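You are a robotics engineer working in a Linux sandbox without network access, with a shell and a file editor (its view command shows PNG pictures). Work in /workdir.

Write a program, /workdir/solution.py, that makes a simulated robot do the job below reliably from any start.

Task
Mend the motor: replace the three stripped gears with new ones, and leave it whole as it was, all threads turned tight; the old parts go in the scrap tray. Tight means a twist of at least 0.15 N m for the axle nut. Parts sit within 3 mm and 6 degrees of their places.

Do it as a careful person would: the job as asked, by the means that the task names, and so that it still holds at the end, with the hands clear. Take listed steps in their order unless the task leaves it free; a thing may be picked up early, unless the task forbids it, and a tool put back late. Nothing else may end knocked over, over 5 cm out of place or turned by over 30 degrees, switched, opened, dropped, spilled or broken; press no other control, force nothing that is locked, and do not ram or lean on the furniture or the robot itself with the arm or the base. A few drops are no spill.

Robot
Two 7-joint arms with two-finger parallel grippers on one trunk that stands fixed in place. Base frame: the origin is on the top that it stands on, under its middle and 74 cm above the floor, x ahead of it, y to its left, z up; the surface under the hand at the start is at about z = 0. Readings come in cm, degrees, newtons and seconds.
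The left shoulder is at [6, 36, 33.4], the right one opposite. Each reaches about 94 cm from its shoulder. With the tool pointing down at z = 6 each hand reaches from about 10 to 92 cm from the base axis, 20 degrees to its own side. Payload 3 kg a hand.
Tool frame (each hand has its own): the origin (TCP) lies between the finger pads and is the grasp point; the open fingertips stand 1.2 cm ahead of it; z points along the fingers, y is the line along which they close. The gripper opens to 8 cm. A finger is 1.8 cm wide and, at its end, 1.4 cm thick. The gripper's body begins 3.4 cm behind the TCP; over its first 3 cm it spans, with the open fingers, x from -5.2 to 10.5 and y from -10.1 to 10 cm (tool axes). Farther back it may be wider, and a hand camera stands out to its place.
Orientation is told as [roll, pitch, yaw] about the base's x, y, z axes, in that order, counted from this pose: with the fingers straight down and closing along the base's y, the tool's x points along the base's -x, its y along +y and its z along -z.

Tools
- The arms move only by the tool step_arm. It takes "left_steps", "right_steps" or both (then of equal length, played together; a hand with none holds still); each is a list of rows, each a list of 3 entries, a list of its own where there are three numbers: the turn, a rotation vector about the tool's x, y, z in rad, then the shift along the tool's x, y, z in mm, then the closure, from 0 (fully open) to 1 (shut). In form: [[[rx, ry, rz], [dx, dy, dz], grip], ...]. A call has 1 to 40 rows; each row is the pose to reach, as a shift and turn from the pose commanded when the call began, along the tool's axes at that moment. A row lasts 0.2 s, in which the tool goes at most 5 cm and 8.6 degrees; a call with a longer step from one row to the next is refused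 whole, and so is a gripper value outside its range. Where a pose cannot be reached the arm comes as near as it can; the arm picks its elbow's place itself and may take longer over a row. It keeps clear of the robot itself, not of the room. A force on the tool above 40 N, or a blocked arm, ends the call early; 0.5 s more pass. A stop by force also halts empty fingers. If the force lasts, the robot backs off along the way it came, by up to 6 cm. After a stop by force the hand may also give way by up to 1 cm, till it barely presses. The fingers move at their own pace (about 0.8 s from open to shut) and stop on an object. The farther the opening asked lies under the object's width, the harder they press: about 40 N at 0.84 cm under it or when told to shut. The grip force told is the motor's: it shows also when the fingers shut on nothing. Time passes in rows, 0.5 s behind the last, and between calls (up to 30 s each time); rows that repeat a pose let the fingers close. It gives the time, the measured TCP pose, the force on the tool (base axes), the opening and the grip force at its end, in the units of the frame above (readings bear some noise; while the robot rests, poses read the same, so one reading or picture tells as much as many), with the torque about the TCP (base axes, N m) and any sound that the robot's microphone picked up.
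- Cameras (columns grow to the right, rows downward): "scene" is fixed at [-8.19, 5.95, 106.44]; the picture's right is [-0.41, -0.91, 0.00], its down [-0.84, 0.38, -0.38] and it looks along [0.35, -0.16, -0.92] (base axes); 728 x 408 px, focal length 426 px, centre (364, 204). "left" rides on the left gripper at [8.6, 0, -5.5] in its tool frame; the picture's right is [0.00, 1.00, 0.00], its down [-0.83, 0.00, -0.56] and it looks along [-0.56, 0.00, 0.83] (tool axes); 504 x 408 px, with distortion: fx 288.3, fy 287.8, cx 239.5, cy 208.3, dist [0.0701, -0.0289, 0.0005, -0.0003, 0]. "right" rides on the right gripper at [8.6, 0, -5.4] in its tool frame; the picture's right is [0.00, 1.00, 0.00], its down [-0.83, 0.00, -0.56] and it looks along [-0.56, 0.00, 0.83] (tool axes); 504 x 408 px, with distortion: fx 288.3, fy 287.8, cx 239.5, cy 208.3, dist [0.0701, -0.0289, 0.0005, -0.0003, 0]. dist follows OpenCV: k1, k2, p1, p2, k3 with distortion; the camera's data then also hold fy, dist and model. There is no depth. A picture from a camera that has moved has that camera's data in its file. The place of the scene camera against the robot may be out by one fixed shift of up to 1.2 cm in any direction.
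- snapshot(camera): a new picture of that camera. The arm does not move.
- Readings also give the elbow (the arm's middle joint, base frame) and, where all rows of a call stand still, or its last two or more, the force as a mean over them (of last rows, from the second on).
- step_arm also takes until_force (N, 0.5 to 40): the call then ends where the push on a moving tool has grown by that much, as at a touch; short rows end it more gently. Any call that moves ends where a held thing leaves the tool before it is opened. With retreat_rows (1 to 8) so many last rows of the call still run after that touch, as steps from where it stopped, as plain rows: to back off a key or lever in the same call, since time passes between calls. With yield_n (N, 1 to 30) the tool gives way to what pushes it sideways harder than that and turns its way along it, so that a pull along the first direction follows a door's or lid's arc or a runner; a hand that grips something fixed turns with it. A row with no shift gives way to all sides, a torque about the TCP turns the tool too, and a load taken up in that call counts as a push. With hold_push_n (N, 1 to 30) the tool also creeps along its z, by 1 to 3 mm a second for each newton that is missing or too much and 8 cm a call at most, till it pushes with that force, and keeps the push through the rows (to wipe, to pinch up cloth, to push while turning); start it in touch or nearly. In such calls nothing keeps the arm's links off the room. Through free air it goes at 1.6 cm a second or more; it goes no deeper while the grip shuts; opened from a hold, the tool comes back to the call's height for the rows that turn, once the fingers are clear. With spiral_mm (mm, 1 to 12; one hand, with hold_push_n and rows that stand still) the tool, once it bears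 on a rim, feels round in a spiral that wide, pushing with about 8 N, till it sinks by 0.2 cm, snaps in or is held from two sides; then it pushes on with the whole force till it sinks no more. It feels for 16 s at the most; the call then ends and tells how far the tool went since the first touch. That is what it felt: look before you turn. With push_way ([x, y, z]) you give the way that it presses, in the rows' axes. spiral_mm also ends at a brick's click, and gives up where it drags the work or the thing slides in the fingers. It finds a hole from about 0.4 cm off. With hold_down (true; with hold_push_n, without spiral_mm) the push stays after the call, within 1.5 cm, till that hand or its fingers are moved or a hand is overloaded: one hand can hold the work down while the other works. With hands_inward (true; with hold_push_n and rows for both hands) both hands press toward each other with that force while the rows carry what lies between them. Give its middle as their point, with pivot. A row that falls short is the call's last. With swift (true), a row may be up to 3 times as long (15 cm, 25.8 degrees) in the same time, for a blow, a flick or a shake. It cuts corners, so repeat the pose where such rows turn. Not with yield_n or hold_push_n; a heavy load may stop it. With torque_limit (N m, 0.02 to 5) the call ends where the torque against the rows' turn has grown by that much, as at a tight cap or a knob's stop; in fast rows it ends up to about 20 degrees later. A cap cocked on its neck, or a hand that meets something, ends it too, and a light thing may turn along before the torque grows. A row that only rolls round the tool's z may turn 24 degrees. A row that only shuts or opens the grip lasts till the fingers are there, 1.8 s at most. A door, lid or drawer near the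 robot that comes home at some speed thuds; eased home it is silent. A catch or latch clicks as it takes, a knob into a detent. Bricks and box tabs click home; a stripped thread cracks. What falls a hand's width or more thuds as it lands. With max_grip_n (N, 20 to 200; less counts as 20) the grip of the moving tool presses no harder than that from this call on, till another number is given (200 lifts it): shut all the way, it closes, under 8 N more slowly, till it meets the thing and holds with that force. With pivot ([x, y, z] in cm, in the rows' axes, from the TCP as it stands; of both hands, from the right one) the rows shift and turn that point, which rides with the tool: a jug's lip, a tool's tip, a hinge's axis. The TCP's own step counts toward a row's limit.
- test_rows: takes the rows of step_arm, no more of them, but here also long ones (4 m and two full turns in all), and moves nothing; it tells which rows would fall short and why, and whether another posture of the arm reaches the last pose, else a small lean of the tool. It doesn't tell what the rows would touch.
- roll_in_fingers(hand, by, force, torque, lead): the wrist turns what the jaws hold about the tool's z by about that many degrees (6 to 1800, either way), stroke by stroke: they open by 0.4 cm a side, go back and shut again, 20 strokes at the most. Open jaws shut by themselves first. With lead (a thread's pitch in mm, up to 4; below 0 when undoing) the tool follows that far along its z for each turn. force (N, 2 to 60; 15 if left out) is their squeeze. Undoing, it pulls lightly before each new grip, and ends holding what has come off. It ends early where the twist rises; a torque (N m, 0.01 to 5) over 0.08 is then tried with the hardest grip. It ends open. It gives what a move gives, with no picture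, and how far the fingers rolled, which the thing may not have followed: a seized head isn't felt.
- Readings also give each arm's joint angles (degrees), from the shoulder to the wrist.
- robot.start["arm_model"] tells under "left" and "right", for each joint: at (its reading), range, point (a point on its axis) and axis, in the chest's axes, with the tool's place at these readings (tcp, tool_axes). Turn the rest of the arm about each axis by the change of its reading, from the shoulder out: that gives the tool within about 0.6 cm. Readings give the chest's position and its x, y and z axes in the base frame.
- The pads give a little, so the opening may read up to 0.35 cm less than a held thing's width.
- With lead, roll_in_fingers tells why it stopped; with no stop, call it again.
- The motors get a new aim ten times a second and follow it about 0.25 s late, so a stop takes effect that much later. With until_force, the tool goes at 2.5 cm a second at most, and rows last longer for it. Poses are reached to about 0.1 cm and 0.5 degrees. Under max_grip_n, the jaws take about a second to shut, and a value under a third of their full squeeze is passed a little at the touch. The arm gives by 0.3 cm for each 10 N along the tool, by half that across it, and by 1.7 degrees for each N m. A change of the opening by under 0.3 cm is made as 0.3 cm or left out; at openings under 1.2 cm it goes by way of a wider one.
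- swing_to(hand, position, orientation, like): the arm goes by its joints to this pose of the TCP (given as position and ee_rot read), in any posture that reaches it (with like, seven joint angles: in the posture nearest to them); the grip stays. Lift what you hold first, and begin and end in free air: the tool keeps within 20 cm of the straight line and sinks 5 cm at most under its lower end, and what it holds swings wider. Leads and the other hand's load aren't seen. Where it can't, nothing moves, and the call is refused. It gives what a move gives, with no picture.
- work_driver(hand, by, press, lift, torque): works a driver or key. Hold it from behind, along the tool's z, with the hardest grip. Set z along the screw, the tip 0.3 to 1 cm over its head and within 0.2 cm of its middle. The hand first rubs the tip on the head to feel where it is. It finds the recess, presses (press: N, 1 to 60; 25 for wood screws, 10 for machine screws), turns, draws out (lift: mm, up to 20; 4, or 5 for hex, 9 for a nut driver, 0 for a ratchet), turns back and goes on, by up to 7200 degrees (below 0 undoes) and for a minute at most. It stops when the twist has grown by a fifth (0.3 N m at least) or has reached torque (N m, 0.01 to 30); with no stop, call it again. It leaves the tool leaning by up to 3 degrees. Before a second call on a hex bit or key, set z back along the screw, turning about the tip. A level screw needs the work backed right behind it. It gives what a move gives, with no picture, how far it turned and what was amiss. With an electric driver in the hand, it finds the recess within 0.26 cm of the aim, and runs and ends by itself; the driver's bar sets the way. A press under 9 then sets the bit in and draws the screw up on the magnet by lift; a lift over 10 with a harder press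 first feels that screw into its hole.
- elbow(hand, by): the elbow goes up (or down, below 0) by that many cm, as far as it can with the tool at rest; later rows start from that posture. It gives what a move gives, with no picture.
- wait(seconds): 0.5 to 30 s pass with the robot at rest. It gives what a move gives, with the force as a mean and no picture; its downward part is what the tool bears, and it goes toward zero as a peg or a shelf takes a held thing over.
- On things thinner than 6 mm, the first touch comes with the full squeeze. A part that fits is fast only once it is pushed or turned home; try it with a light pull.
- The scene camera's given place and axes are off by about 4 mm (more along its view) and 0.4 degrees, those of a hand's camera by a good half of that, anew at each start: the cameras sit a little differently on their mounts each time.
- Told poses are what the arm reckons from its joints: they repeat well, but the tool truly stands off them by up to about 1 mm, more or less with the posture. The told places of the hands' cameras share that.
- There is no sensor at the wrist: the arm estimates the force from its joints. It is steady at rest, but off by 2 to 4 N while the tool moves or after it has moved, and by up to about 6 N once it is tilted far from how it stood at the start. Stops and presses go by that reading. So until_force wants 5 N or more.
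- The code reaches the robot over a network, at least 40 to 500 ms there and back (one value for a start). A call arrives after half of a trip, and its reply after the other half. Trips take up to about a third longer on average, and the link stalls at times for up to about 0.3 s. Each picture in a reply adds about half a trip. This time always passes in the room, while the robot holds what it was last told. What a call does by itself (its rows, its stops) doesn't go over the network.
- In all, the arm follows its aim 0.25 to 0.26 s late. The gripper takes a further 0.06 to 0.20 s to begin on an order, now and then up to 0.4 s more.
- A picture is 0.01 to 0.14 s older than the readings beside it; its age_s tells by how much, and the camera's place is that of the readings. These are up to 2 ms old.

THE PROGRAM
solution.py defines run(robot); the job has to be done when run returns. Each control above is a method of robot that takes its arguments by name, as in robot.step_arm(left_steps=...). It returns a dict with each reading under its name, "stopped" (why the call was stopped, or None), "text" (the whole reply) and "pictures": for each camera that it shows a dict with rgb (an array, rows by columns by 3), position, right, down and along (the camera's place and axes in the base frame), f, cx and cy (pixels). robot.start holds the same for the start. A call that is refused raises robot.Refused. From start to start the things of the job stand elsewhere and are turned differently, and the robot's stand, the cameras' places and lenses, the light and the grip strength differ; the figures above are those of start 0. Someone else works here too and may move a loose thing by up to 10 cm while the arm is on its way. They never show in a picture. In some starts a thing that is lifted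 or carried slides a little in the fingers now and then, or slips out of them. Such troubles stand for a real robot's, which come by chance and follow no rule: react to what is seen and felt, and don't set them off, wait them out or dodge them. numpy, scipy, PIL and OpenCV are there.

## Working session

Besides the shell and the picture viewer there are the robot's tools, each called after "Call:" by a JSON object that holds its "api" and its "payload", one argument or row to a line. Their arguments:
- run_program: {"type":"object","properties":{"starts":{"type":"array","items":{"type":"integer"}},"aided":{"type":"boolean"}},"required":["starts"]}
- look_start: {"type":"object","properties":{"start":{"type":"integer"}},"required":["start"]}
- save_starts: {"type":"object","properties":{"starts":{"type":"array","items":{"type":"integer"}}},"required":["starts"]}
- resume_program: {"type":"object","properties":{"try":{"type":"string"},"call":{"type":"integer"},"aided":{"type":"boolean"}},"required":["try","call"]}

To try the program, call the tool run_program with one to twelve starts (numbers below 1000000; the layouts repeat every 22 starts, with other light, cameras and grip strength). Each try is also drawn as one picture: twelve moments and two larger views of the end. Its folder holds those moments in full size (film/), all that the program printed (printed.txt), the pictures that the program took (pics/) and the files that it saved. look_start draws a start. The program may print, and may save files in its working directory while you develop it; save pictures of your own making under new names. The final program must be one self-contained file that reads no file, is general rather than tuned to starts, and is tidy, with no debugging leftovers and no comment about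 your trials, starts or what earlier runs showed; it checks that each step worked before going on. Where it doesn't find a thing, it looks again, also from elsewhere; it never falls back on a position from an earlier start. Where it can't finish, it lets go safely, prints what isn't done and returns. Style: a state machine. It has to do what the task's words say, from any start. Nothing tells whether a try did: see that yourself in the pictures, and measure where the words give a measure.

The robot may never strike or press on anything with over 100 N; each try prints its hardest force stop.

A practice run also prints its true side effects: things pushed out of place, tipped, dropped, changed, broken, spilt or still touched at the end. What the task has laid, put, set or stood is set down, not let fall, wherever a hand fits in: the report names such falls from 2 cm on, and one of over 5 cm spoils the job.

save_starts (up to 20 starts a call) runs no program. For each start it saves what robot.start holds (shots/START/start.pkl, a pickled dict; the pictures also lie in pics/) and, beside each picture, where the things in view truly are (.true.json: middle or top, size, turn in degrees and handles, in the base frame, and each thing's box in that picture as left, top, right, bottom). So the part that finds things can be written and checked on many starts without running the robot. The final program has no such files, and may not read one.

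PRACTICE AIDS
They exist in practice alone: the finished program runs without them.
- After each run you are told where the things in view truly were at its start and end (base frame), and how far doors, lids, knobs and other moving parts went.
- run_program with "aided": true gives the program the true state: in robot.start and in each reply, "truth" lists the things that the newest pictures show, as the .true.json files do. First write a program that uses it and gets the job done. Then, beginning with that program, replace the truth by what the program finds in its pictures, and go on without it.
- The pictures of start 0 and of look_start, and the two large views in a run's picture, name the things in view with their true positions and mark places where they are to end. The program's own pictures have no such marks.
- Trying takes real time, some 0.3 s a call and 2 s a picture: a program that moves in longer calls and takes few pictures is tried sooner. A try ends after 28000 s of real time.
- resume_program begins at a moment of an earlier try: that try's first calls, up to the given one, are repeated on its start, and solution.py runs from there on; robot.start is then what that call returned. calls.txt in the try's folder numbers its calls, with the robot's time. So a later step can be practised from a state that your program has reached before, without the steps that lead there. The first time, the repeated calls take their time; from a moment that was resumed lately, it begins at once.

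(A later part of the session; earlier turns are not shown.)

```bash
cd /workdir && sed -n 1,470p src/d_job.py
```

```text
# ---------------------------------------------------------------- the job

CRUISE = AXLE_TOP + 3.3      # height of the TCP that clears the axle with a small part in hand
LOOKOUT = 40.0               # height of the TCP for a wide view
HOVER = 6.0                  # of the TCP over a grip, for the last look
TRAY_HOVER = 12.0            # likewise over the tray, to see all of it
PATIENCE = 14                # setbacks, searches and second tries in one move before the job is given up
NUT_TORQUE = 0.3             # N m
MOST_TWIST = 70              # of the upper arm, past which raising the elbow no longer takes it back
FAR_OUT = 50                 # distance from the shoulder past which the forearm reaches over other things
LEANS = (-19, 45)            # the range of the hand's pitch with the fingertips at the table


@dataclass(eq=False)
class Part:
    kind: Kind
    pin: int = None             # which of the three pins a gear belongs on
    home: np.ndarray = None     # its pose in the motor
    pose: np.ndarray = None     # where it was last known to be
    in_motor: bool = True
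    fallen: bool = False        # whether it came to lie there by a slip

    @property
    def upright(self):
        return slant(frame(self.pose)) < 1


def grip_pose(kind, pose, yaw, lean):
    """The hand's pose on an upright part."""
    height = kind.grip_height + (0 if kind.lean else 0.25 * abs(np.sin(np.radians(lean))))
    return pose_at(pose[:2] + (0.12 * heading(yaw) if kind.lean else 0), pose[2] + height, yaw, lean)


class Job:
    """A state machine: each state is a method that returns the next one."""

    def __init__(self, robot):
        self.robot = robot
        self.arms = {name: Arm(robot, name) for name in SIDES}
        self.arm = self.arms['left']
        self.nut, self.spacer, self.shell, self.plate = (Part(kind) for kind in (NUT, SPACER, SHELL, PLATE))
        self.old = [Part(OLD_GEAR, pin) for pin in range(3)]
        self.new = [Part(NEW_GEAR, pin, in_motor=False) for pin in range(3)]
        covers = [self.nut, self.spacer, self.shell, self.plate]
        self.parts = covers + self.old + self.new
        self.moves = ([(part, self.set_aside) for part in covers] + [(part, self.scrap) for part in self.old]
                      + [(part, self.fit) for part in self.new + covers[::-1]])
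        self.axle = self.leaflet = self.tray = self.pegs = self.bench = self.lettering = None
        self.surveyed = False
        self.kept = {}          # the spots on the table that are kept free for parts still to come
        self.held = None        # the frame of the held part, seen from the hand
        self.grip = None        # the hand's pose for the coming grasp
        self.goal = None        # of the last travel
        self.setbacks, self.failed_goals = 0, []
        self.unchecked = list(self.old)

    def run(self):
        state = self.find_motor
        while state:
            state = self.attempt(state) if self.setbacks <= PATIENCE else self.give_up()

    def attempt(self, state):
        print('STATE', state.__name__, self.moves[0][0].kind.name if self.moves else '')  # dev
        try:
            return state()
        except (Setback, self.robot.Refused) as setback:
            print(f'{state.__name__}: {setback}')
            if isinstance(setback, Slipped):
                self.part.in_motor = False
            if isinstance(setback, Slipped) and self.held is not None:
                self.part.pose, self.part.fallen, self.held = pose_of(frame(self.arm.pose) @ self.held), True, None
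            elif self.goal is not None:
                self.failed_goals.append(self.goal)
            self.setbacks += PATIENCE // 2 + 1 if isinstance(setback, Lost) else 1
            return self.recover

    @property
    def part(self):
        return self.moves[0][0] if self.moves else None

    @property
    def destination(self):
        return self.moves[0][1]

    def move_done(self):
        self.moves.pop(0)
        self.setbacks, self.failed_goals = 0, []
        return self.next_move

    # ------------------------------------------------ getting about

    def obstacles(self):
        """For each known thing but the part in work, a function that gives the gap to it."""
        things = [post([2, 0], 6, 12), post([-1, 0], 3, 90)]
        things += [post(xy, radius, top) for xy in SHOULDERS.values() for radius, top in ((10.6, 14), (9.8, 45))]
        if self.bench is not None:
            things += [self.bench.wall, board_slab(self.pegs)]
        if self.leaflet is not None:
            things.append(leaflet_wedge(self.leaflet))
        if self.tray is not None:
            things.append(tray_walls(self.tray))
        if self.axle is not None:
            things += [post(self.axle, 7, SHELL.seat + SHELL_DECK - 0.3 if self.shell.in_motor else OLD_GEAR.seat - 0.3),
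                       post(self.axle, 1.7, AXLE_TOP)]
        for part in self.parts:
            if part is not self.part and part.pose is not None:
                kind, z = part.kind, part.pose[2]
                things += [post(part.pose, kind.radius, z + min(kind.height, SHELL_DECK) - 0.3), post(part.pose, 1.1, z + kind.height)]
        return things

    def gaps(self, points, poses):
        """The least gap to the table and to each obstacle as the hand, with these points on it, goes through the poses,
        and last the forearm's gap to the leaflet."""
        poses = np.atleast_2d(poses)
        placed = riding(points, poses)
        gaps = [gap(placed).min() for gap in [table_top, *self.obstacles()]]
        if self.leaflet is not None:
            gaps.append(leaflet_wedge(self.leaflet)(forearm_points(self.arm, poses)).min())
        return np.array(gaps)

    def clutter_gap(self, points, pose):
        placed = np.hstack([riding(points, pose[None]), forearm_points(self.arm, pose[None])])
        return self.bench.clutter(placed).min()

    def outline(self):
        """Points on the hand and on what it holds."""
        points = hand_points(max(self.arm.width, self.arm.opening))
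        return points if self.held is None else np.vstack([points, carried(self.held, self.part.kind.rims())])

    def exposure(self, line):
        """For how far along a line the held part, if it slipped, would fall on or against the leaflet."""
        if self.held is None:
            return 0.0
        track = np.array(line)[:, :3] * [1, 1, 0]
        near = 1 - leaflet_wedge(self.leaflet)(track[1:]) / (self.part.kind.radius + 6)
        return distance(track[1:], track[:-1]) @ np.clip(near, 0, 1)

    def routes(self, goal):
        """Clear ways to a pose, the best first: up, across by one corner at most, and down."""
        start, points = self.arm.pose, self.outline()
        wanted = np.minimum(2.5, self.gaps(points, [start, goal]) - 0.15)
        across = bearing(goal - start) + 90
        sides = (0, 180) if distance(start, goal) > 15 else range(0, 360, 60)
        asides = [np.zeros(2)] + [by * heading(across + side) for by in (4, 8, 13) for side in sides]
        options = []
        for height, aside in product(max(start[2], goal[2]) + np.array([0, 3, 6, 9, 12, 16, 20, 26]), asides):
            corners = start, (start + goal) / 2 + np.r_[aside, 0, 0, 0, 0], goal
            path = [*[self.arm.drawn_in(at_height(corner, height)) for corner in corners], goal]
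            line = line_through([start, *path], step=1.5, turn=8)
            cost = height + 0.3 * np.linalg.norm(aside) + 3 * cramp(self.arm, line) + 0.6 * self.exposure(line)
            options.append((cost, (path, line)))
        return (path for path, line in cheapest_first(options) if np.all(self.gaps(points, line) >= wanted))

    def way_to(self, goals, above):
        """The first of the goals that the arm can reach, and a path to so far above it.
        Goals like those that have led to a setback come last."""
        def failures(goal):
            return sum(np.all(abs(wrap(goal - failed)) < [2.5, 2.5, 2.5, 10, 10, 35]) for failed in self.failed_goals)
        for goal in sorted(goals, key=failures):
            for path in islice(self.routes(raised(goal, above(goal) if callable(above) else above)), 3):
                if self.arm.can_follow([*path, goal]):
                    return goal, path
        raise Setback('no way leads there')

    def travel(self, goals, above):
        """Goes to so far above one of the goals and returns that goal.
        Far out, the arm does not go down with its elbow rolled over, since the forearm would hang low."""
        arm, step = self.arm, 3.5 if self.held is None else 2.5
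        if self.held is None and arm.twist > MOST_TWIST:
            arm.untwist()
        elif 12 < arm.twist <= MOST_TWIST:
            arm.raise_elbow()
        for untwisted in (False, True):
            self.goal, path = self.way_to(goals, above)
            if distance(self.goal, arm.shoulder) < FAR_OUT:
                break
            arm.move(*path[:-1], step=step)
            path = path[-1:]
            if arm.twist <= MOST_TWIST:
                break
            if untwisted:
                raise Setback('the elbow rolls over on the way')
            print('ROLLED OVER', arm.joints)  # dev
            arm.untwist()
        arm.move(*path, step=step)
        return self.goal

    def look_from(self, xy, yaw, z=LOOKOUT):
        self.travel([pose_at(xy, z, option) for option in self.arm.yaws(np.array(xy), yaw)], 0)
        return View(self.arm)

    def viewpoints(self, point, aways, earlier=()):
        """The hand's poses that show a point from so far away and from another side than the earlier views, the best first."""
        arm, points, costs = self.arm, self.outline(), []
        yaws = [yaw for yaw in arm.yaws(point, 0, 30) if all(abs(wrap(yaw - other)) > 55 for other in earlier)]
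        for away, lean, yaw, aside in product(aways, (0, 25), yaws, np.array([[0, 0], [-0.6, 0], [0, 0.5], [0, -0.5]])):
            pose = pose_at([0, 0], 0, yaw, lean)
            pose[:3] = point - carried(frame(pose), np.r_[away * aside + [0.5, 0], -away])
            if self.gaps(points, pose).min() > 2:
                sight = np.linspace(carried(frame(pose), arm.camera_place), point, 60)
                sight = sight[np.linalg.norm(sight - point, axis=1) > 1.2]
                blocked = min(gap(sight).min() for gap in self.obstacles()) < -0.1
                effort = lean / 5 + abs(yaw - arm.pose[5]) / 40 + 3 * cramp(arm, pose)
                costs.append((away + effort + 6 * aside.any() + 20 * blocked, pose))
        return cheapest_first(costs)

    def look_at(self, point, aways, earlier=()):
        self.travel(self.viewpoints(point, aways, earlier)[:10], 0)
        return View(self.arm)

    def ranked(self, poses, points, handicap=lambda pose: 0):
        """The poses with enough room for the hand on its way down, the most comfortable first."""
        costs = []
        for pose in poses:
            line = [raised(pose, by) for by in np.linspace(0, HOVER, 4)]
            room = self.gaps(points, line).min()
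            if room > 0.3:
                crowded = max(0, 1 - self.clutter_gap(points, pose)) if self.bench.room(pose) > 0 else 0
                twist = abs(pose[5] - self.arm.easy_yaw(pose))
                cost = 4 * max(0, 2.5 - room) + crowded + 2 * cramp(self.arm, line) + twist / 120 + abs(pose[4]) / 6
                costs.append((cost + handicap(pose), pose))
        return cheapest_first(costs)

    def motor_grips(self, part):
        """The hand's poses on a part that sits in the motor, the best first."""
        kind, home = part.kind, part.home
        if part.pin is not None:
            wishes = [bearing(home[:2] - self.axle) + off for off in (0, 10, -10, 20, -20)]
        elif kind is PLATE:
            wishes = sorted(wrap(home[5] + 60 + np.array([0, 120, 240])), key=abs)
        else:
            wishes = -self.arm.side * np.array([120, 150, 180, 90])
        return [grip_pose(kind, home, yaw, kind.lean) for wish in wishes for yaw in self.arm.yaws(home, wish)]

    def loose_grips(self, part):
        """The hand's poses on a loose part, the best first."""
        return self.carrier_grips(part) + (self.bench_grips(part) if part.upright else self.righting_grips(part))

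    def carrier_grips(self, part):
        """For a gear that has come to rest in the open motor, the poses with the gripper's flat side toward the axle."""
        middle = part.kind.middle(part.pose)
        if part.pin is None or distance(middle, self.axle) > PIN_CIRCLE + 1.2:
            return []
        outward = bearing(middle[:2] - self.axle)
        z = max(middle[2] + (0.8 if part.upright else 0.2), part.kind.seat + part.kind.grip_height)
        return [pose_at(middle, z, yaw) for off in (0, 10, -10) for yaw in self.arm.yaws(middle, outward + off)]

    def bench_grips(self, part):
        """The hand's poses on a loose part that stands upright, the best first."""
        kind, pose = part.kind, part.pose
        if kind is PLATE:
            yaws = self.arm.yaws(pose, pose[5] + 60, 120)
        elif kind is SHELL:
            yaws = [yaw for grip in self.motor_grips(part) for yaw in self.arm.yaws(pose, pose[5] + grip[5] - part.home[5])]
        else:
            yaws = self.arm.yaws(pose, pose[5], 60 if kind is NUT else 15)
        points = hand_points(kind.width + 1.4)
        usual, leaning = ([grip_pose(kind, pose, yaw, lean) for lean in leans for yaw in yaws]
                          for leans in ([kind.lean], [lean for lean in (0, 15, 30, *LEANS) if abs(lean - kind.lean) > 5]))
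        askew = [turned(grip, by) for grip in usual + leaning for by in (-15, 15)] if kind is NUT else []
        return [grip for grips in (usual, leaning, askew) for grip in self.ranked(grips, points)[:10]]

    def righting_grips(self, part):
        """The hand's poses on a part that has tipped, first those from which a turn of the wrist brings it nearest to upright."""
        kind, matrix = part.kind, frame(part.pose)
        place = carried(matrix, np.array([0, 0, kind.grip_height if slant(matrix) < 45 else kind.height / 2]))
        place[2] = max(place[2], max(kind.lowest(part.pose), 0) + 1.5)
        pitches = np.array([frame(pose_at(place, 0, 0, pitch))[2, :3] for pitch in np.linspace(*LEANS, 33)])

        def handicap(grip):
            up = matrix[:3, 2] @ frame(grip)[:3, :3]
            return np.degrees(np.arccos(np.clip(pitches @ up, -1, 1)).min()) / 2 + 20 * abs(up[1])

        grips = [pose_at(place, place[2] + 0.004 * abs(lean), yaw, lean)
                 for lean in (0, 15, 30, *LEANS) for yaw in self.arm.yaws(place, bearing(matrix[:3, 2]), 15)]
        return self.ranked(grips, hand_points(kind.width + 1.8), handicap)[:25]

    def parking(self, part):
        """Spots on the bare table for a part, each with a yaw of the hand, the best first."""
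        arm, kind = self.arm, part.kind
        spots = np.stack(np.meshgrid(np.arange(20, 70, 2.0), np.arange(-70, 71, 2.0), [0.5]), -1).reshape(-1, 3)
        kept = [post(spot, other.kind.radius + 1, AXLE_TOP) for other, spot in self.kept.items() if other is not part]
        around = np.min([gap(spots) for gap in [self.bench.room, *self.obstacles(), *kept]], 0) - kind.radius
        usable = (around > 1.2) & (abs(distance(spots, arm.shoulder) - 45) < 17)
        points, found = hand_points(kind.width + 1.4), []
        for spot, free in zip(spots[usable], around[usable]):
            hemmed_in = 1.5 * max(0, 17 - leaflet_wedge(self.leaflet)(spot)) + 2.5 * max(0, 17 - self.bench.wall(spot))
            cost = distance(spot, self.kept.get(part, self.axle)) + hemmed_in + max(0, 5 - free)
            for turn in range(-90, 91, 30) if kind.lean else (0, 45, 90):
                hand = grip_pose(kind, pose_at(spot, 0), bearing(spot[:2] - arm.shoulder) - arm.side * turn, kind.lean)
                _, *hand_gaps, forearm_gap = self.gaps(points, hand)
                room = min(free, *hand_gaps, forearm_gap - 3, self.clutter_gap(points, hand) + 0.5)
                if room > 1:
                    strain = 3 * cramp(arm, hand) + 25 * (kind.lean and abs(turn) > 60)
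                    found.append((cost + 6 * max(0, 3 - room) + strain, (spot[:2], hand[5])))
        return cheapest_first(found)

    def keep_spots(self):
        """Chooses where the two big parts will lie, so that the small ones are not put in their way."""
        self.kept = {}
        for part in (self.shell, self.plate):
            spots = self.parking(part)
            if not spots:
                raise Setback('no room on the table')
            self.kept[part] = part.pose = pose_at(spots[0][0], 0)
        self.shell.pose, self.plate.pose = self.shell.home, None

    # ------------------------------------------------ seeing

    def seek(self, what, shape, guess, reach, lookouts, count=1, turn=180.0):
        """Looks from one place after another till that many of a thing are seen."""
        for xy, yaw in lookouts:
            view = self.look_from(xy, yaw)
            found = locate(view, shape, guess, reach, turn=turn)
            if len(found) >= count:
                return view, [pose for _, pose in found[:count]]
        raise Setback(f'{what} not found')

    def may_be(self, view, part, point):
        """Whether what the view shows at a point is neither another part nor a picture on the leaflet."""
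        for other in self.parts:
            alike = SHELL not in (part.kind, other.kind) and (other.kind is part.kind or not other.in_motor)
            if other is not part and other.pose is not None and alike:
                gap = np.linalg.norm(view.pixels(other.kind.middle(other.pose)) - view.pixels(point)) / view.scale(point)
                if gap < np.clip(0.8 * other.kind.radius, 1.2, 1.7):
                    return False
        return point[2] > 0 and leaflet_wedge(self.leaflet)(np.linspace(point, view.camera[:3, 3])).min() > -0.5

    def in_the_open(self, kind, point):
        """Whether nothing but bare table is near a part at that point."""
        return min(gap(point) for gap in [self.bench.room, *self.obstacles()]) > kind.radius + 0.5

    def may_rest(self, kind, pose):
        """Whether a part at that pose is neither inside something nor in the air."""
        middle, lowest = kind.middle(pose), kind.lowest(pose)
        inside = kind not in (SHELL, PLATE) and min(gap(middle) for gap in self.obstacles()) < 0.25
        return lowest > -0.6 and not inside and not (lowest > 0.7 and self.in_the_open(kind, middle))

    def sightings(self, view, part, guess, reach):
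        """The poses at which the view shows the part lying loose and upright, the likeliest first."""
        found = [pose for _, pose in locate(view, SHAPES[part.kind], pose_at(guess, guess[2]), reach)
                 if self.may_be(view, part, part.kind.middle(pose))]
        return [by_lettering(view, pose, self.lettering) for pose in found] if part.kind is SHELL else found

    def clues(self, view, part):
        """Points where the view shows something like the part, on any surface it may have fallen on, the best first.
        A gear that has slipped over the motor may also lean on a pin right there."""
        kind, here = part.kind, self.arm.pose
        tops = [SHELL.seat + SHELL_DECK] if self.shell.in_motor else [OLD_GEAR.seat, SUN_TOP, PIN_TOP]
        low = [(here, 0, 24), *[(peg, BOARD_TOP, 3.8) for peg in self.pegs]]
        high = [(peg, PEG_SEAT, 2) for peg in self.pegs] + [(self.axle, z, 7) for z in tops]
        if not self.shell.in_motor and part is not self.shell:
            high.append((self.shell.pose, SHELL_DECK, 6))
        found = [(1 + score, kind.middle(pose)) for xy, z, reach in low + high if distance(xy, here) < 24 + reach
                 for score, pose in locate(view, SHAPES[kind], pose_at(xy, z), reach)]
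        if part.pin is not None and part.fallen and distance(part.pose, self.axle) < 6:
            found.append((1, np.r_[part.pose[:2], SUN_TOP]))
        if kind not in (SHELL, PLATE):
            found += [hit for xy, z, reach in low for hit in patches(view, kind, pose_at(xy, z + kind.height / 2), reach)
                      if z or self.bench.room(hit[1]) > -1 or self.in_tray(hit[1])]
        return [point for _, point in distinct(found, 1.2) if self.may_be(view, part, point)]

    def examine(self, part, point, seen_from):
        """Looks closely from two sides, though not so low that the fingers could catch on something beside it.
        The pose of the part, however it lies near the point, or None."""
        kind, views = part.kind, []
        aways = kind.height / 2 + np.array([6 if point[2] > 3 or self.bench.room(point) > 7 else 9, 10, 12, 17, 23])
        for _ in range(2):
            try:
                views.append(self.look_at(point, aways, [view.yaw for view in views]))
            except Setback:
                if not views:
                    return None
                views.append(seen_from)
        score, pose = tumbled(views, kind, point, [self.axle_solid], toward=seen_from.camera[:3, 3])
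        print('  . EXAMINE', point, score, pose)  # dev
        middle = kind.middle(pose)
        alone = self.in_the_open(kind, middle)
        if (score < ALL_ROUND[kind].enough * (0.7 if alone else 1) or not self.may_rest(kind, pose)
                or not all(self.may_be(view, part, middle) for view in views)):
            return None
        if slant(frame(pose)) < (30 if alone else 12 if kind is NUT else 5):
            pose = pose_at(middle, 0.0 if alone else max(0.0, middle[2] - kind.height / 2), pose[5])
        return by_lettering(views[1], pose, self.lettering) if kind is SHELL else pose

    def in_tray(self, point):
        along, across, z = local(self.tray, point[:3])
        return abs(along) < TRAY_SIZE[0] / 2 - 0.8 and abs(across) < TRAY_SIZE[1] / 2 - 0.8 and z < TRAY_RIM

    @property
    def axle_solid(self):
        return pose_at(self.axle, 0), (0.65, SUN_TOP, AXLE_TOP)

    def seen_in_motor(self, part, view=None):
        """The pose of a part on its axle or pin, or None."""
        view = view or View(self.arm)
        pose = on_post(view, part.kind, part.home, [self.axle_solid])
        return by_lettering(view, pose, self.lettering) if part.kind is SHELL and pose is not None else pose

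    def sits(self, part, pose):
        period = 360 if part.kind is SHELL else SHAPES[part.kind].period
        return (abs(pose[2] - part.kind.seat) < 0.28
                and (part.kind not in (SHELL, PLATE) or abs(wrap(pose[5] - part.home[5], period)) < 4))

    def measure_held(self):
        """Finds how the part sits in the fingers. False if the picture leaves that in doubt."""
        if slant(self.held) > 50:
            return True
        kind, hand, view = self.part.kind, frame(self.arm.pose), View(self.arm)
        guess = pose_of(hand @ self.held)
        score, seen = 1.0, in_fingers(view, kind, guess)
        if seen is None:
            self.arm.set_opening(0)     # notices if the fingers are empty by now
            score, seen = tumbled([view], kind, kind.middle(guess))
            print('TUMBLED IN HAND', score, seen)  # dev
        if score > ALL_ROUND[kind].enough:
            print('  . HELD', pose_of(self.held), pose_of(np.linalg.inv(hand) @ frame(seen)))  # dev
            self.held = np.linalg.inv(hand) @ frame(seen)
        return score > 1.5 * ALL_ROUND[kind].enough

    # ------------------------------------------------ states: getting to know the bench

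    def find_motor(self):
        if self.axle is None:
            self.arms['right'].rest()
            self.arm.move(at_height(self.arm.pose, LOOKOUT), pose_at([38, 0], LOOKOUT, -60))
        lookouts = [([26, 0], 180), ([30, 15], 180), ([30, -15], 180), ([30, 0], 0)]
        _, (motor,) = self.seek('motor', CLOSED_MOTOR, pose_at([24, 0], SHELL.seat), 30, lookouts)
        self.axle = motor[:2]
        if distance(self.axle, self.arm.shoulder) < 31:
            self.arm.move(pose_at([40, 10], LOOKOUT, 0))
            self.arm.rest()
            self.arm = self.arms['right']
            self.arm.move(pose_at([40, -20], LOOKOUT + 4, 0), pose_at([36, 0], LOOKOUT, 0))
        return self.survey

    def survey(self):
        """Finds the things round the motor, then the motor's exact place together with the camera's."""
        side, axle = self.arm.side, self.axle
        behind = [(axle + [13, aside], 180) for aside in (0, 12, -12)]
        wide, _ = self.seek('new gears', SHAPES[NEW_GEAR], pose_at(axle + [8, 0], PEG_SEAT), 40, behind, count=3)
        ahead = [(axle + [14, aside], 0) for aside in (0, 8, -8)]
        front, (self.leaflet,) = self.seek('leaflet', LEAFLET, pose_at(axle + [20, 0], 0), 14, ahead, turn=27)
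        beside = self.look_from(axle + [24, 38 * side], 0)
        close = [self.look_from(axle, yaw * side + 5 * self.setbacks, z) for yaw, z in ((-30, 23), (-210, 23), (-120, CRUISE))]
        home = calibrate(close, CLOSED_MOTOR, pose_at(axle, SHELL.seat))
        home = refine([*close, wide], CLOSED_MOTOR, home, LYING, with_mount=True)
        if min(likeness(view, CLOSED_MOTOR, home) for view in close) < 0.4:
            raise Setback('the pictures of the motor do not agree')
        self.axle, self.lettering = home[:2], sum(lettering(view, home) for view in close)
        for part in (self.nut, self.spacer, self.shell):
            part.home = part.pose = at_height(home, part.kind.seat)

        gears = [pose for _, pose in locate(wide, SHAPES[NEW_GEAR], pose_at(axle + [8, 0], PEG_SEAT), 40)]
        for part, pose in zip(self.new, sorted(gears[:3], key=lambda gear: distance(gear, axle))):
            part.pose = pose
        self.pegs = [part.pose[:2] for part in self.new]
        trays = locate(wide, TRAY, pose_at(axle + [8, 0], 0), 36)
        self.tray = trays[0][1] if trays else self.seek('scrap tray', TRAY, pose_at(axle + [8, 0], 0), 45, behind[1:])[1][0]
        self.bench = Bench([wide, front, beside])
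        self.keep_spots()
        self.surveyed = True
        print('  . SURVEY', home, self.arm.mount, self.tray, self.leaflet, self.kept[self.shell][:2])  # dev
        self.look_at_tray()
        return self.next_move

    def inspect_gearing(self):
        """The plate's arms lie on the pins, and each gear meshes with one tooth pointing straight outward."""
        for yaw in (180, -120 * self.arm.side, -60 * self.arm.side):
            view = self.look_from(self.axle + 2 * heading(yaw + 180), yaw, CRUISE + 1)
```

```bash
cd /workdir && sed -n 470,920p src/d_job.py
```

```text
            view = self.look_from(self.axle + 2 * heading(yaw + 180), yaw, CRUISE + 1)
            seen = on_post(view, PLATE, pose_at(self.axle, PLATE.seat), [self.axle_solid])
            if seen is not None:
                break
        else:
            raise Setback('retaining plate not found')
        self.plate.home = self.plate.pose = pose_at(self.axle, PLATE.seat, seen[5])
        for old, new in zip(self.old, self.new):
            outward = 180 + wrap(seen[5] - 180, 120) + 120 * old.pin
            old.home = old.pose = new.home = pose_at(self.axle + PIN_CIRCLE * heading(outward), OLD_GEAR.seat, outward)
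        print('  . GEARING', seen)  # dev
        return self.next_move

    # ------------------------------------------------ states: taking a part

    def next_move(self):
        if not self.surveyed:
            return self.find_motor if self.axle is None else self.survey
        if not self.moves:
            return self.finish
        if self.part.home is None:
            return self.inspect_gearing
        return self.reach_into_motor if self.part.in_motor else self.reach_for_loose_part

    def reach_into_motor(self):
        part = self.part
        self.arm.opening = part.kind.opening
        grips = [raised(grip, part.pose[2] - part.kind.seat) for grip in self.motor_grips(part)]
        self.grip = self.travel(grips, lambda grip: max(CRUISE - grip[2], 2.5))
        return self.grasp

    def reach_for_loose_part(self):
        part, kind = self.part, self.part.kind
        self.arm.opening = kind.width + (1.4 if part.upright else 1.8)
        self.grip = self.travel(self.loose_grips(part), HOVER)
        if not part.upright:
            return self.grasp
        seen = self.sightings(View(self.arm), part, part.pose, 12)
        if not seen:
            return self.search
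        before, part.pose = part.pose, min(seen, key=lambda pose: distance(pose, part.pose))
        turn = {NUT: wrap(part.pose[5] - before[5], 60), PLATE: wrap(part.pose[5] - before[5], 120),
                SHELL: wrap(part.pose[5] - before[5])}.get(kind, 0)
        if distance(part.pose, before) > 1.5 or abs(turn) > 8:
            print('MOVED', kind.name, before, part.pose)  # dev
            self.setbacks += 1
            return self.reach_for_loose_part
        self.grip = grip_pose(kind, part.pose, self.grip[5] + turn, self.grip[4])
        return self.grasp

    def sweep(self, near):
        """Views that between them show the table within reach from two sides, beginning near a place."""
        spots = [np.array([x, self.axle[1] + aside, 0]) for x in (10, 30, 56) for aside in range(-54, 55, 18)]
        spots = [(distance(spot, near), spot) for spot in spots if distance(spot, self.arm.shoulder) < 80]
        spots = [(spot, []) for spot in [np.r_[near[:2], 0], *cheapest_first(spots)]]
        for spot, yaws in spots[:1] + spots + spots[1:]:
            try:
                view = self.look_at(spot, (22, 30, 38), yaws)
            except Setback:
                continue
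            yaws.append(view.yaw)
            yield view

    def search(self):
        part = self.part
        self.arm.opening = FULL_OPENING
        self.setbacks += 1
        if distance(part.pose, self.axle) < 9:
            for yaw in -self.arm.side * np.array([120, 210, 30]):
                seen = self.seen_in_motor(part, self.look_from(self.axle, yaw, CRUISE + 2))
                if seen is not None:
                    print('FOUND in motor', seen)  # dev
                    part.pose, part.in_motor = seen, True
                    return self.move_done if self.destination == self.fit and self.sits(part, seen) else self.next_move
        examined = []
        for view in self.sweep(part.pose):
            for point in self.clues(view, part)[:3]:
                looks = sum(np.linalg.norm(point - other) < 1 for other in examined)
                if looks >= (3 if self.in_the_open(part.kind, point) else 1):
                    continue
                examined.append(point)
                seen = self.examine(part, point, view)
                if seen is None:
                    continue
                print('FOUND', seen)  # dev
                part.pose = seen
                if self.cocked(part) and self.setbacks < PATIENCE // 2:
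                    return self.level_gear
                within_reach = bool(self.loose_grips(part))
                scrapped = self.destination == self.scrap and self.in_tray(part.kind.middle(seen))
                if scrapped and not (part.fallen and within_reach and self.setbacks < PATIENCE // 2):
                    return self.move_done
                if not within_reach:
                    raise Lost(f'{part.kind.name} lies where the hand has no room')
                return self.reach_for_loose_part
        raise Lost(f'{part.kind.name} not found')

    def cocked(self, part):
        """Whether it is a gear that hangs aslant on the tip of a pin."""
        return (part.pin is not None and 12 < slant(frame(part.pose)) < 60 and abs(part.pose[2] - PIN_TOP) < 0.9
                and any(distance(part.pose, gear.home) < 0.8 for gear in self.old))

    def level_gear(self):
        """Presses a cocked gear level with the fingertips, since a grip would tip it onto its edge."""
        arm = self.arm
        arm.opening = 2.0
        over = self.travel(self.carrier_grips(self.part), HOVER)
        arm.move(raised(over, 3.6), step=1.5)
        arm.feel_to(at_height(over, PIN_TOP + 2), step=0.1, force=6)
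        arm.move(at_height(arm.pose, CRUISE), step=1.5)
        return self.search

    def grasp(self):
        arm, part = self.arm, self.part
        arm.move(raised(self.grip, 2.2), step=1.5)
        arm.feel_to(self.grip, step=0.3)
        if arm.pose[2] > self.grip[2] + 0.25:
            raise Setback('the fingers do not get down to the part')
        if not arm.can_follow([raised(arm.pose, HOVER)]):
            raise Setback('the arm could not lift the part from there')
        if part.kind is NUT and part.in_motor:
            return self.unscrew
        arm.set_opening(0)
        if abs(arm.width - part.kind.width) > (0.3 if part.upright else 1.15):
            if part.in_motor:
                part.pose = part.home
            raise Setback('the fingers did not close on the part')
        return self.lift

    def unscrew(self):
        for _ in range(12):
            stop = self.arm.roll(-1080)
            self.part.pose = pose_at(self.axle, self.arm.pose[2] - NUT.grip_height, self.arm.pose[5])
            if 'come off' in stop:
                return self.lift
        raise Setback('the nut does not come off')

    def lift(self):
        arm, part, kind = self.arm, self.part, self.part.kind
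        self.held = np.linalg.inv(frame(arm.pose)) @ frame(part.pose)
        unscrewed = kind is NUT and part.in_motor
        rise = AXLE_TOP + 1.5 - part.pose[2] if part.in_motor else 5
        part.in_motor = False
        arm.move(raised(arm.pose, 2.5), step=0.5)
        arm.move(raised(arm.pose, max(rise - 2.5, 0.5)), step=1.5)
        if unscrewed:
            arm.unwind()
        return self.carry

    def well_held(self):
        """Whether the part can be fitted as it sits in the fingers. The nut must lie on the axis that the hand rolls about."""
        kind = self.part.kind
        roll, pitch = self.hand_with_yaw(self.axle, 0, 0)[3:5] - [0, kind.lean]
        least, most = kind.leeway
        centred = kind is not NUT or distance(self.held[:3, 3], [0, 0]) < 0.3
        return least < pitch < most and abs(roll) < min(most, 8) and centred

    def carry(self):
        """A part that sits badly in the fingers is laid down and taken anew."""
        if not self.measure_held() or self.destination == self.fit and not self.well_held():
            self.setbacks += 1
            return self.set_aside
        return self.destination

    # ------------------------------------------------ states: placing a part

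    def hand_for(self, pose, yaw_near):
        """The hand's pose that puts the held part at a pose."""
        return pose_of(frame(pose) @ np.linalg.inv(self.held), yaw_near)

    def hand_with_yaw(self, xy, z, yaw):
        """The hand's pose, near a yaw, that holds the part level at a place."""
        up = self.held[:3, 2]
        hand = np.r_[0, 0, 0, np.degrees(np.arctan2([up[1], -up[0]], [max(up[2], 0.5), up[2]])), yaw]
        hand[:3] = np.r_[xy[:2], z] - (frame(hand) @ self.held)[:3, 3]
        return hand

    def setting_down(self, xy, z, yaw, tip=0.0):
        """The hand's pose with the part on a surface, as near to level, or to the given tip, as the hand can lean."""
        hand = self.hand_with_yaw(xy, z, yaw)
        hand[3:5] = np.clip(hand[3:5] + [0, tip], [-8, LEANS[0] - 1], [8, LEANS[1] + 1])
        low = self.outline()
        return raised(hand, z - carried(frame(hand), low[low[:, 2] < 3])[:, 2].min())

    def put_down(self, pose, slack=0.3):
        """Lowers the part till it touches, no more than the slack too early, and lets go."""
        self.arm.move(raised(pose, 3.4), step=1.5)
        self.arm.feel_to(raised(pose, 1.0), step=0.3)
        for _ in range(2):
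            self.arm.feel_to(raised(pose, -0.5), step=0.12, force=6)
            if self.arm.pose[2] < pose[2] + slack:
                return self.let_go(HOVER)
        raise Setback('something lies in the way')

    def let_go(self, rise):
        arm, part = self.arm, self.part
        part.pose, part.fallen, self.held = pose_of(frame(arm.pose) @ self.held), False, None
        arm.set_opening(part.kind.opening)
        arm.move(raised(arm.pose, rise), step=1.5)

    def parking_poses(self):
        """The hand's poses that lay the held part on the table, the best first.
        Where the hand has to lean for that, they leave it room to take the part anew with the opposite lean."""
        spots, points = self.parking(self.part), self.outline()
        poses = [self.setting_down(spot, 0, yaw) for spot, yaw in spots[:30:3]]
        if not poses or abs(poses[0][4] - self.part.kind.lean) <= 5:
            return poses

        def handicap(pose):
            regrip = pose_at(pose, pose[2], pose[5], sum(LEANS) - pose[4])
            room = min(self.gaps(points, regrip)[1:].min(), self.clutter_gap(points, regrip) + 1.5)
            return distance(pose, spots[0][0]) / 8 + 3 * max(0, 2.5 - room) + cramp(self.arm, regrip)

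        poses = [self.setting_down(spot, 0, yaw) for spot, _ in spots[:90:5] for yaw in self.arm.yaws(spot, 0, 30)]
        return self.ranked(poses, points, handicap)[:20]

    def set_aside(self):
        part = self.part
        yaw = self.travel(self.parking_poses(), HOVER)[5]
        spot = pose_of(frame(self.arm.pose) @ self.held)
        slack = 0.3 if self.measure_held() else 3
        self.put_down(self.setting_down(spot, 0, yaw), slack)
        self.kept.pop(part, None)
        seen = self.sightings(View(self.arm), part, at_height(part.pose, 0), 3) if slant(frame(part.pose)) < 12 else None
        if not seen:
            return self.search
        part.pose = seen[0]
        return self.move_done if self.destination == self.set_aside else self.next_move

    @property
    def scrapped(self):
        return [gear for gear in self.old if not gear.in_motor and gear is not self.part]

    def look_at_tray(self):
        """A view of the whole tray. If the tray has been moved, what it holds has gone along."""
        view = self.look_at(self.tray[:3], (22, 30, 38))
        found = locate(view, NEAR_TRAY, self.tray, 12, turn=45)
        before, self.tray = self.tray, found[0][1] if found else self.tray
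        print('  . TRAY', found[:1], before)  # dev
        if distance(self.tray, before) > 1.2 or abs(self.tray[5] - before[5]) > 6:
            print('TRAY MOVED', self.tray)  # dev
            for gear in self.scrapped:
                gear.pose = moved_along(gear.pose, before, self.tray)
        return view

    def scrap_poses(self):
        """The hand's poses that lay the held gear on the tray's floor, then those that lay it on another gear."""
        arm, points = self.arm, hand_points(OLD_GEAR.opening)
        spots = [carried(frame(self.tray), np.array([along, across, TRAY_FLOOR]))
                 for along in np.linspace(-6.9, 6.9, 7) for across in np.linspace(-3.4, 3.4, 5)]
        spots = [spot for spot in spots if all(distance(spot, gear.pose) > 4.7 for gear in self.scrapped)]
        stacks = [gear.pose[:3] + [0, 0, OLD_GEAR.height] for gear in self.scrapped
                  if gear.upright and sum(distance(gear.pose, other.pose) < 2 for other in self.scrapped) == 1]
        poses = []
        for places in (sorted(spots, key=lambda spot: -distance(spot, arm.shoulder))[:12], stacks):
            options = [self.setting_down(place, place[2], yaw, tip)
                       for place in places for yaw in arm.yaws(place, 0, 15) for tip in (0, 12, 24, 36)]
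            options = [pose for pose in options if cramp(arm, [pose, raised(pose, TRAY_HOVER)]) < 2.5]
            poses += self.ranked(options, points)[:12]
        return poses

    def scrap(self):
        arm, part = self.arm, self.part
        if self.setbacks:
            self.look_at_tray()
        pose = self.travel(self.scrap_poses(), TRAY_HOVER)
        if not self.setbacks and not tray_floor_round(View(arm), (frame(pose) @ self.held)[:2, 3]):
            raise Setback('the tray is not seen in its place')
        self.put_down(pose)
        stacked = any(distance(part.pose, gear.pose) < 2 for gear in self.scrapped)
        view = View(arm)
        seen = locate(view, SHAPES[OLD_GEAR], pose_at(part.pose, TRAY_FLOOR + stacked * OLD_GEAR.height), 2.5)
        if not seen:
            return self.search
        part.pose = seen[0][1]
        if not tray_floor_round(view, part.pose):
            raise Setback('the gear does not lie in the tray')
        return self.move_done

    def seat_pose(self, yaw):
        """The hand's pose, near a yaw, that holds the part in its place in the motor."""
        kind, home = self.part.kind, self.part.home
        hand = self.hand_with_yaw(home, kind.seat, yaw)
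        if kind in (NUT, SPACER):
            return hand
        natural = pose_of(frame(hand) @ self.held)[5]
        turn = wrap(home[5] - natural, 360 if kind is SHELL else SHAPES[kind].period)
        return self.hand_for(pose_at(home, kind.seat, natural + turn), yaw + turn)

    def fit(self):
        arm, part, kind = self.arm, self.part, self.part.kind
        goal = self.travel([self.seat_pose(grip[5]) for grip in self.motor_grips(part)], AXLE_TOP + 1.8 - kind.seat)
        if not (self.measure_held() and self.well_held()):
            raise Setback('the part is not seen to sit well in the fingers')
        goal = self.seat_pose(goal[5])
        entry = raised(goal, kind.entry - kind.seat)
        arm.move(raised(entry, 1.2), step=1.5)
        arm.move(raised(entry, 0.4), step=0.4)
        for force in (7, 10):
            arm.feel_to(raised(entry, -0.6), step=0.1, force=force)
            if arm.pose[2] < entry[2] - (0.15 if kind is NUT else 0.35):
                break
            print('AGAIN', kind.name, arm.pose - entry)  # dev
        else:
            print('SPIRAL', kind.name, arm.pose - entry)  # dev
            arm.feel_round(3)
            if arm.pose[2] > entry[2] - 0.15:
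                raise Setback('the bore does not find its post')
        if kind is NUT:
            return self.screw_on
        self.push_home(goal)
        print('  . FIT', kind.name, arm.pose - goal)  # dev
        part.in_motor = True
        self.let_go(CRUISE - arm.pose[2])
        return self.check_seat

    def push_home(self, goal):
        """Slides the part down its post. Where it catches, the hand feels round; where it is keyed, the hand twists."""
        arm, kind = self.arm, self.part.kind
        twists = [sign * by * (1.7 if kind is NEW_GEAR else 1) for by in (1, 2, 3, 4) for sign in (1, -1)]
        twist = 0
        for _ in range(10):
            arm.feel_to(raised(turned(goal, twist), -0.1), step=0.2, force=10)
            short = arm.pose[2] - goal[2]
            if short < 0.35:
                return
            if abs(short - kind.keyed) > 0.25:
                print('CAUGHT', kind.name, arm.pose - goal)  # dev
                arm.feel_round(2)
                if arm.pose[2] - goal[2] < 0.35 or arm.pose[2] - goal[2] > short - 0.1:
                    break
            elif twists:
                twist = twists.pop(0)
                print('TWIST', kind.name, twist, arm.pose - goal)  # dev
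                arm.move(raised(arm.pose, 0.3), at_height(turned(goal, twist), arm.pose[2] + 0.4), step=0.2)
        if arm.pose[2] > goal[2] + 0.55:
            raise Setback('it does not go home')

    def screw_on(self):
        arm, nut = self.arm, self.nut
        self.held, nut.in_motor, nut.pose = None, True, pose_at(self.axle, AXLE_TOP)
        for _ in range(12):
            stop = arm.roll(1080, torque=NUT_TORQUE)
            print('  . ROLL', stop, arm.pose[2])  # dev
            if 'twist' in stop:
                break
        nut.pose = pose_at(self.axle, arm.pose[2] - NUT.grip_height)
        arm.opening = NUT.opening
        arm.move(at_height(arm.pose, CRUISE + 1), step=1.5)
        arm.unwind()
        if 'twist' not in stop:
            raise Setback('the nut does not come tight')
        return self.check_seat

    def check_seat(self):
        part = self.part
        for turn in (0, 40, -40, 80):
            yaw = self.arm.pose[5] if not turn else -120 * self.arm.side + turn
            upright = not turn and abs(self.arm.pose[4]) < 20
            seen = self.seen_in_motor(part, None if upright else self.look_from(self.axle, yaw, CRUISE + 1))
            if seen is not None:
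                print('  . SEAT', part.kind.name, seen - part.home)  # dev
                part.pose = seen
                if self.sits(part, seen):
                    return self.move_done
        if seen is None:
            part.in_motor = False
            return self.search
        raise Setback('it does not sit in its place')

    # ------------------------------------------------ states: setbacks and the end

    def rise_clear(self):
        """Goes straight up, leaning away from the robot's nearer base where that is in the way."""
        arm = self.arm
        below = arm.pose[2] - pose_of(frame(arm.pose) @ self.held)[2] if self.held is not None else 1.5
        height = AXLE_TOP + 1.8 + below if self.axle is None or distance(arm.pose, self.axle) < 12 else HOVER + 2 + below
        if arm.pose[2] > height:
            return
        base = min(SHOULDERS.values(), key=lambda xy: distance(xy, arm.pose))
        starts = [leaned(arm.pose, bearing(arm.pose[:2] - base), by) for by in (0, 6, 12)]
        paths = [[start, arm.drawn_in(at_height(start, height))] for start in starts]
        arm.move(*next(filter(arm.can_follow, paths), paths[0]), step=1.0)

    def free_hand(self):
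        """Lets go of what the fingers have shut on in vain, and goes up."""
        if self.held is None and self.arm.opening == 0:
            self.arm.set_opening(self.part.kind.opening)
        self.rise_clear()

    def recover(self):
        arm = self.arm
        View(arm)  # dev
        at_pins = (self.moves and self.part.kind in (PLATE, OLD_GEAR, NEW_GEAR)
                   and distance(arm.pose, self.axle) < 5 and arm.pose[2] < AXLE_TOP)
        self.free_hand()
        if arm.twist > MOST_TWIST or self.setbacks % 4 == 3:
            arm.untwist()
        return self.check_motor if at_pins and self.part.home is not None else self.resume

    def check_motor(self):
        """Measures the open motor anew, since a part that binds on a pin can drag it along."""
        before = pose_at(self.axle, 0, self.plate.home[5])
        after = open_motor([self.look_from(self.axle, yaw * self.arm.side, CRUISE + 3.5) for yaw in (-30, -210)], before)
        if after is not None and distance(after, before) > 0.2:
            print('MOTOR MOVED', after - before)  # dev
            self.axle = after[:2]
            for part in self.parts:
                part.home = moved_along(part.home, before, after)
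                part.pose = moved_along(part.pose, before, after) if part.in_motor else part.pose
        return self.resume

    def resume(self):
        if self.held is not None:
            return self.carry
        return self.search if self.surveyed and self.moves and not self.part.in_motor else self.next_move

    def give_up(self):
        """Puts down what the hand holds and withdraws."""
        self.attempt(self.free_hand)
        if self.held is not None:
            self.attempt(self.set_aside)
        self.attempt(self.withdraw)
        print('Not done:', ', '.join(f'{move.__name__} {part.kind.name}' for part, move in self.moves) or 'the last check')
        return None

    def withdraw(self):
        if self.held is not None:
            self.arm.feel_to(raised(self.arm.pose, -carried(frame(self.arm.pose), self.outline())[:, 2].min()))
            self.let_go(HOVER)
        self.arm.move(self.arm.drawn_in(at_height(self.arm.pose, max(self.arm.pose[2], CRUISE + 5))))

    def finish(self):
        """Looks once more whether the old gears still lie in the tray, and leaves the hand clear of everything."""
        view = self.look_at_tray() if self.unchecked else None
        while self.unchecked:
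            gear = self.unchecked.pop()
            top = carried(frame(gear.pose), SHAPES[OLD_GEAR].face)
            if (view.coloured('red', top) + view.coloured('table', top)).mean() > 0.6:
                print('RECHECK', gear.pose)  # dev
                self.moves = [(gear, self.scrap)]
                return self.search
        self.withdraw()
        print('The motor is mended.')
        return None


def run(robot):
    Job(robot).run()
```

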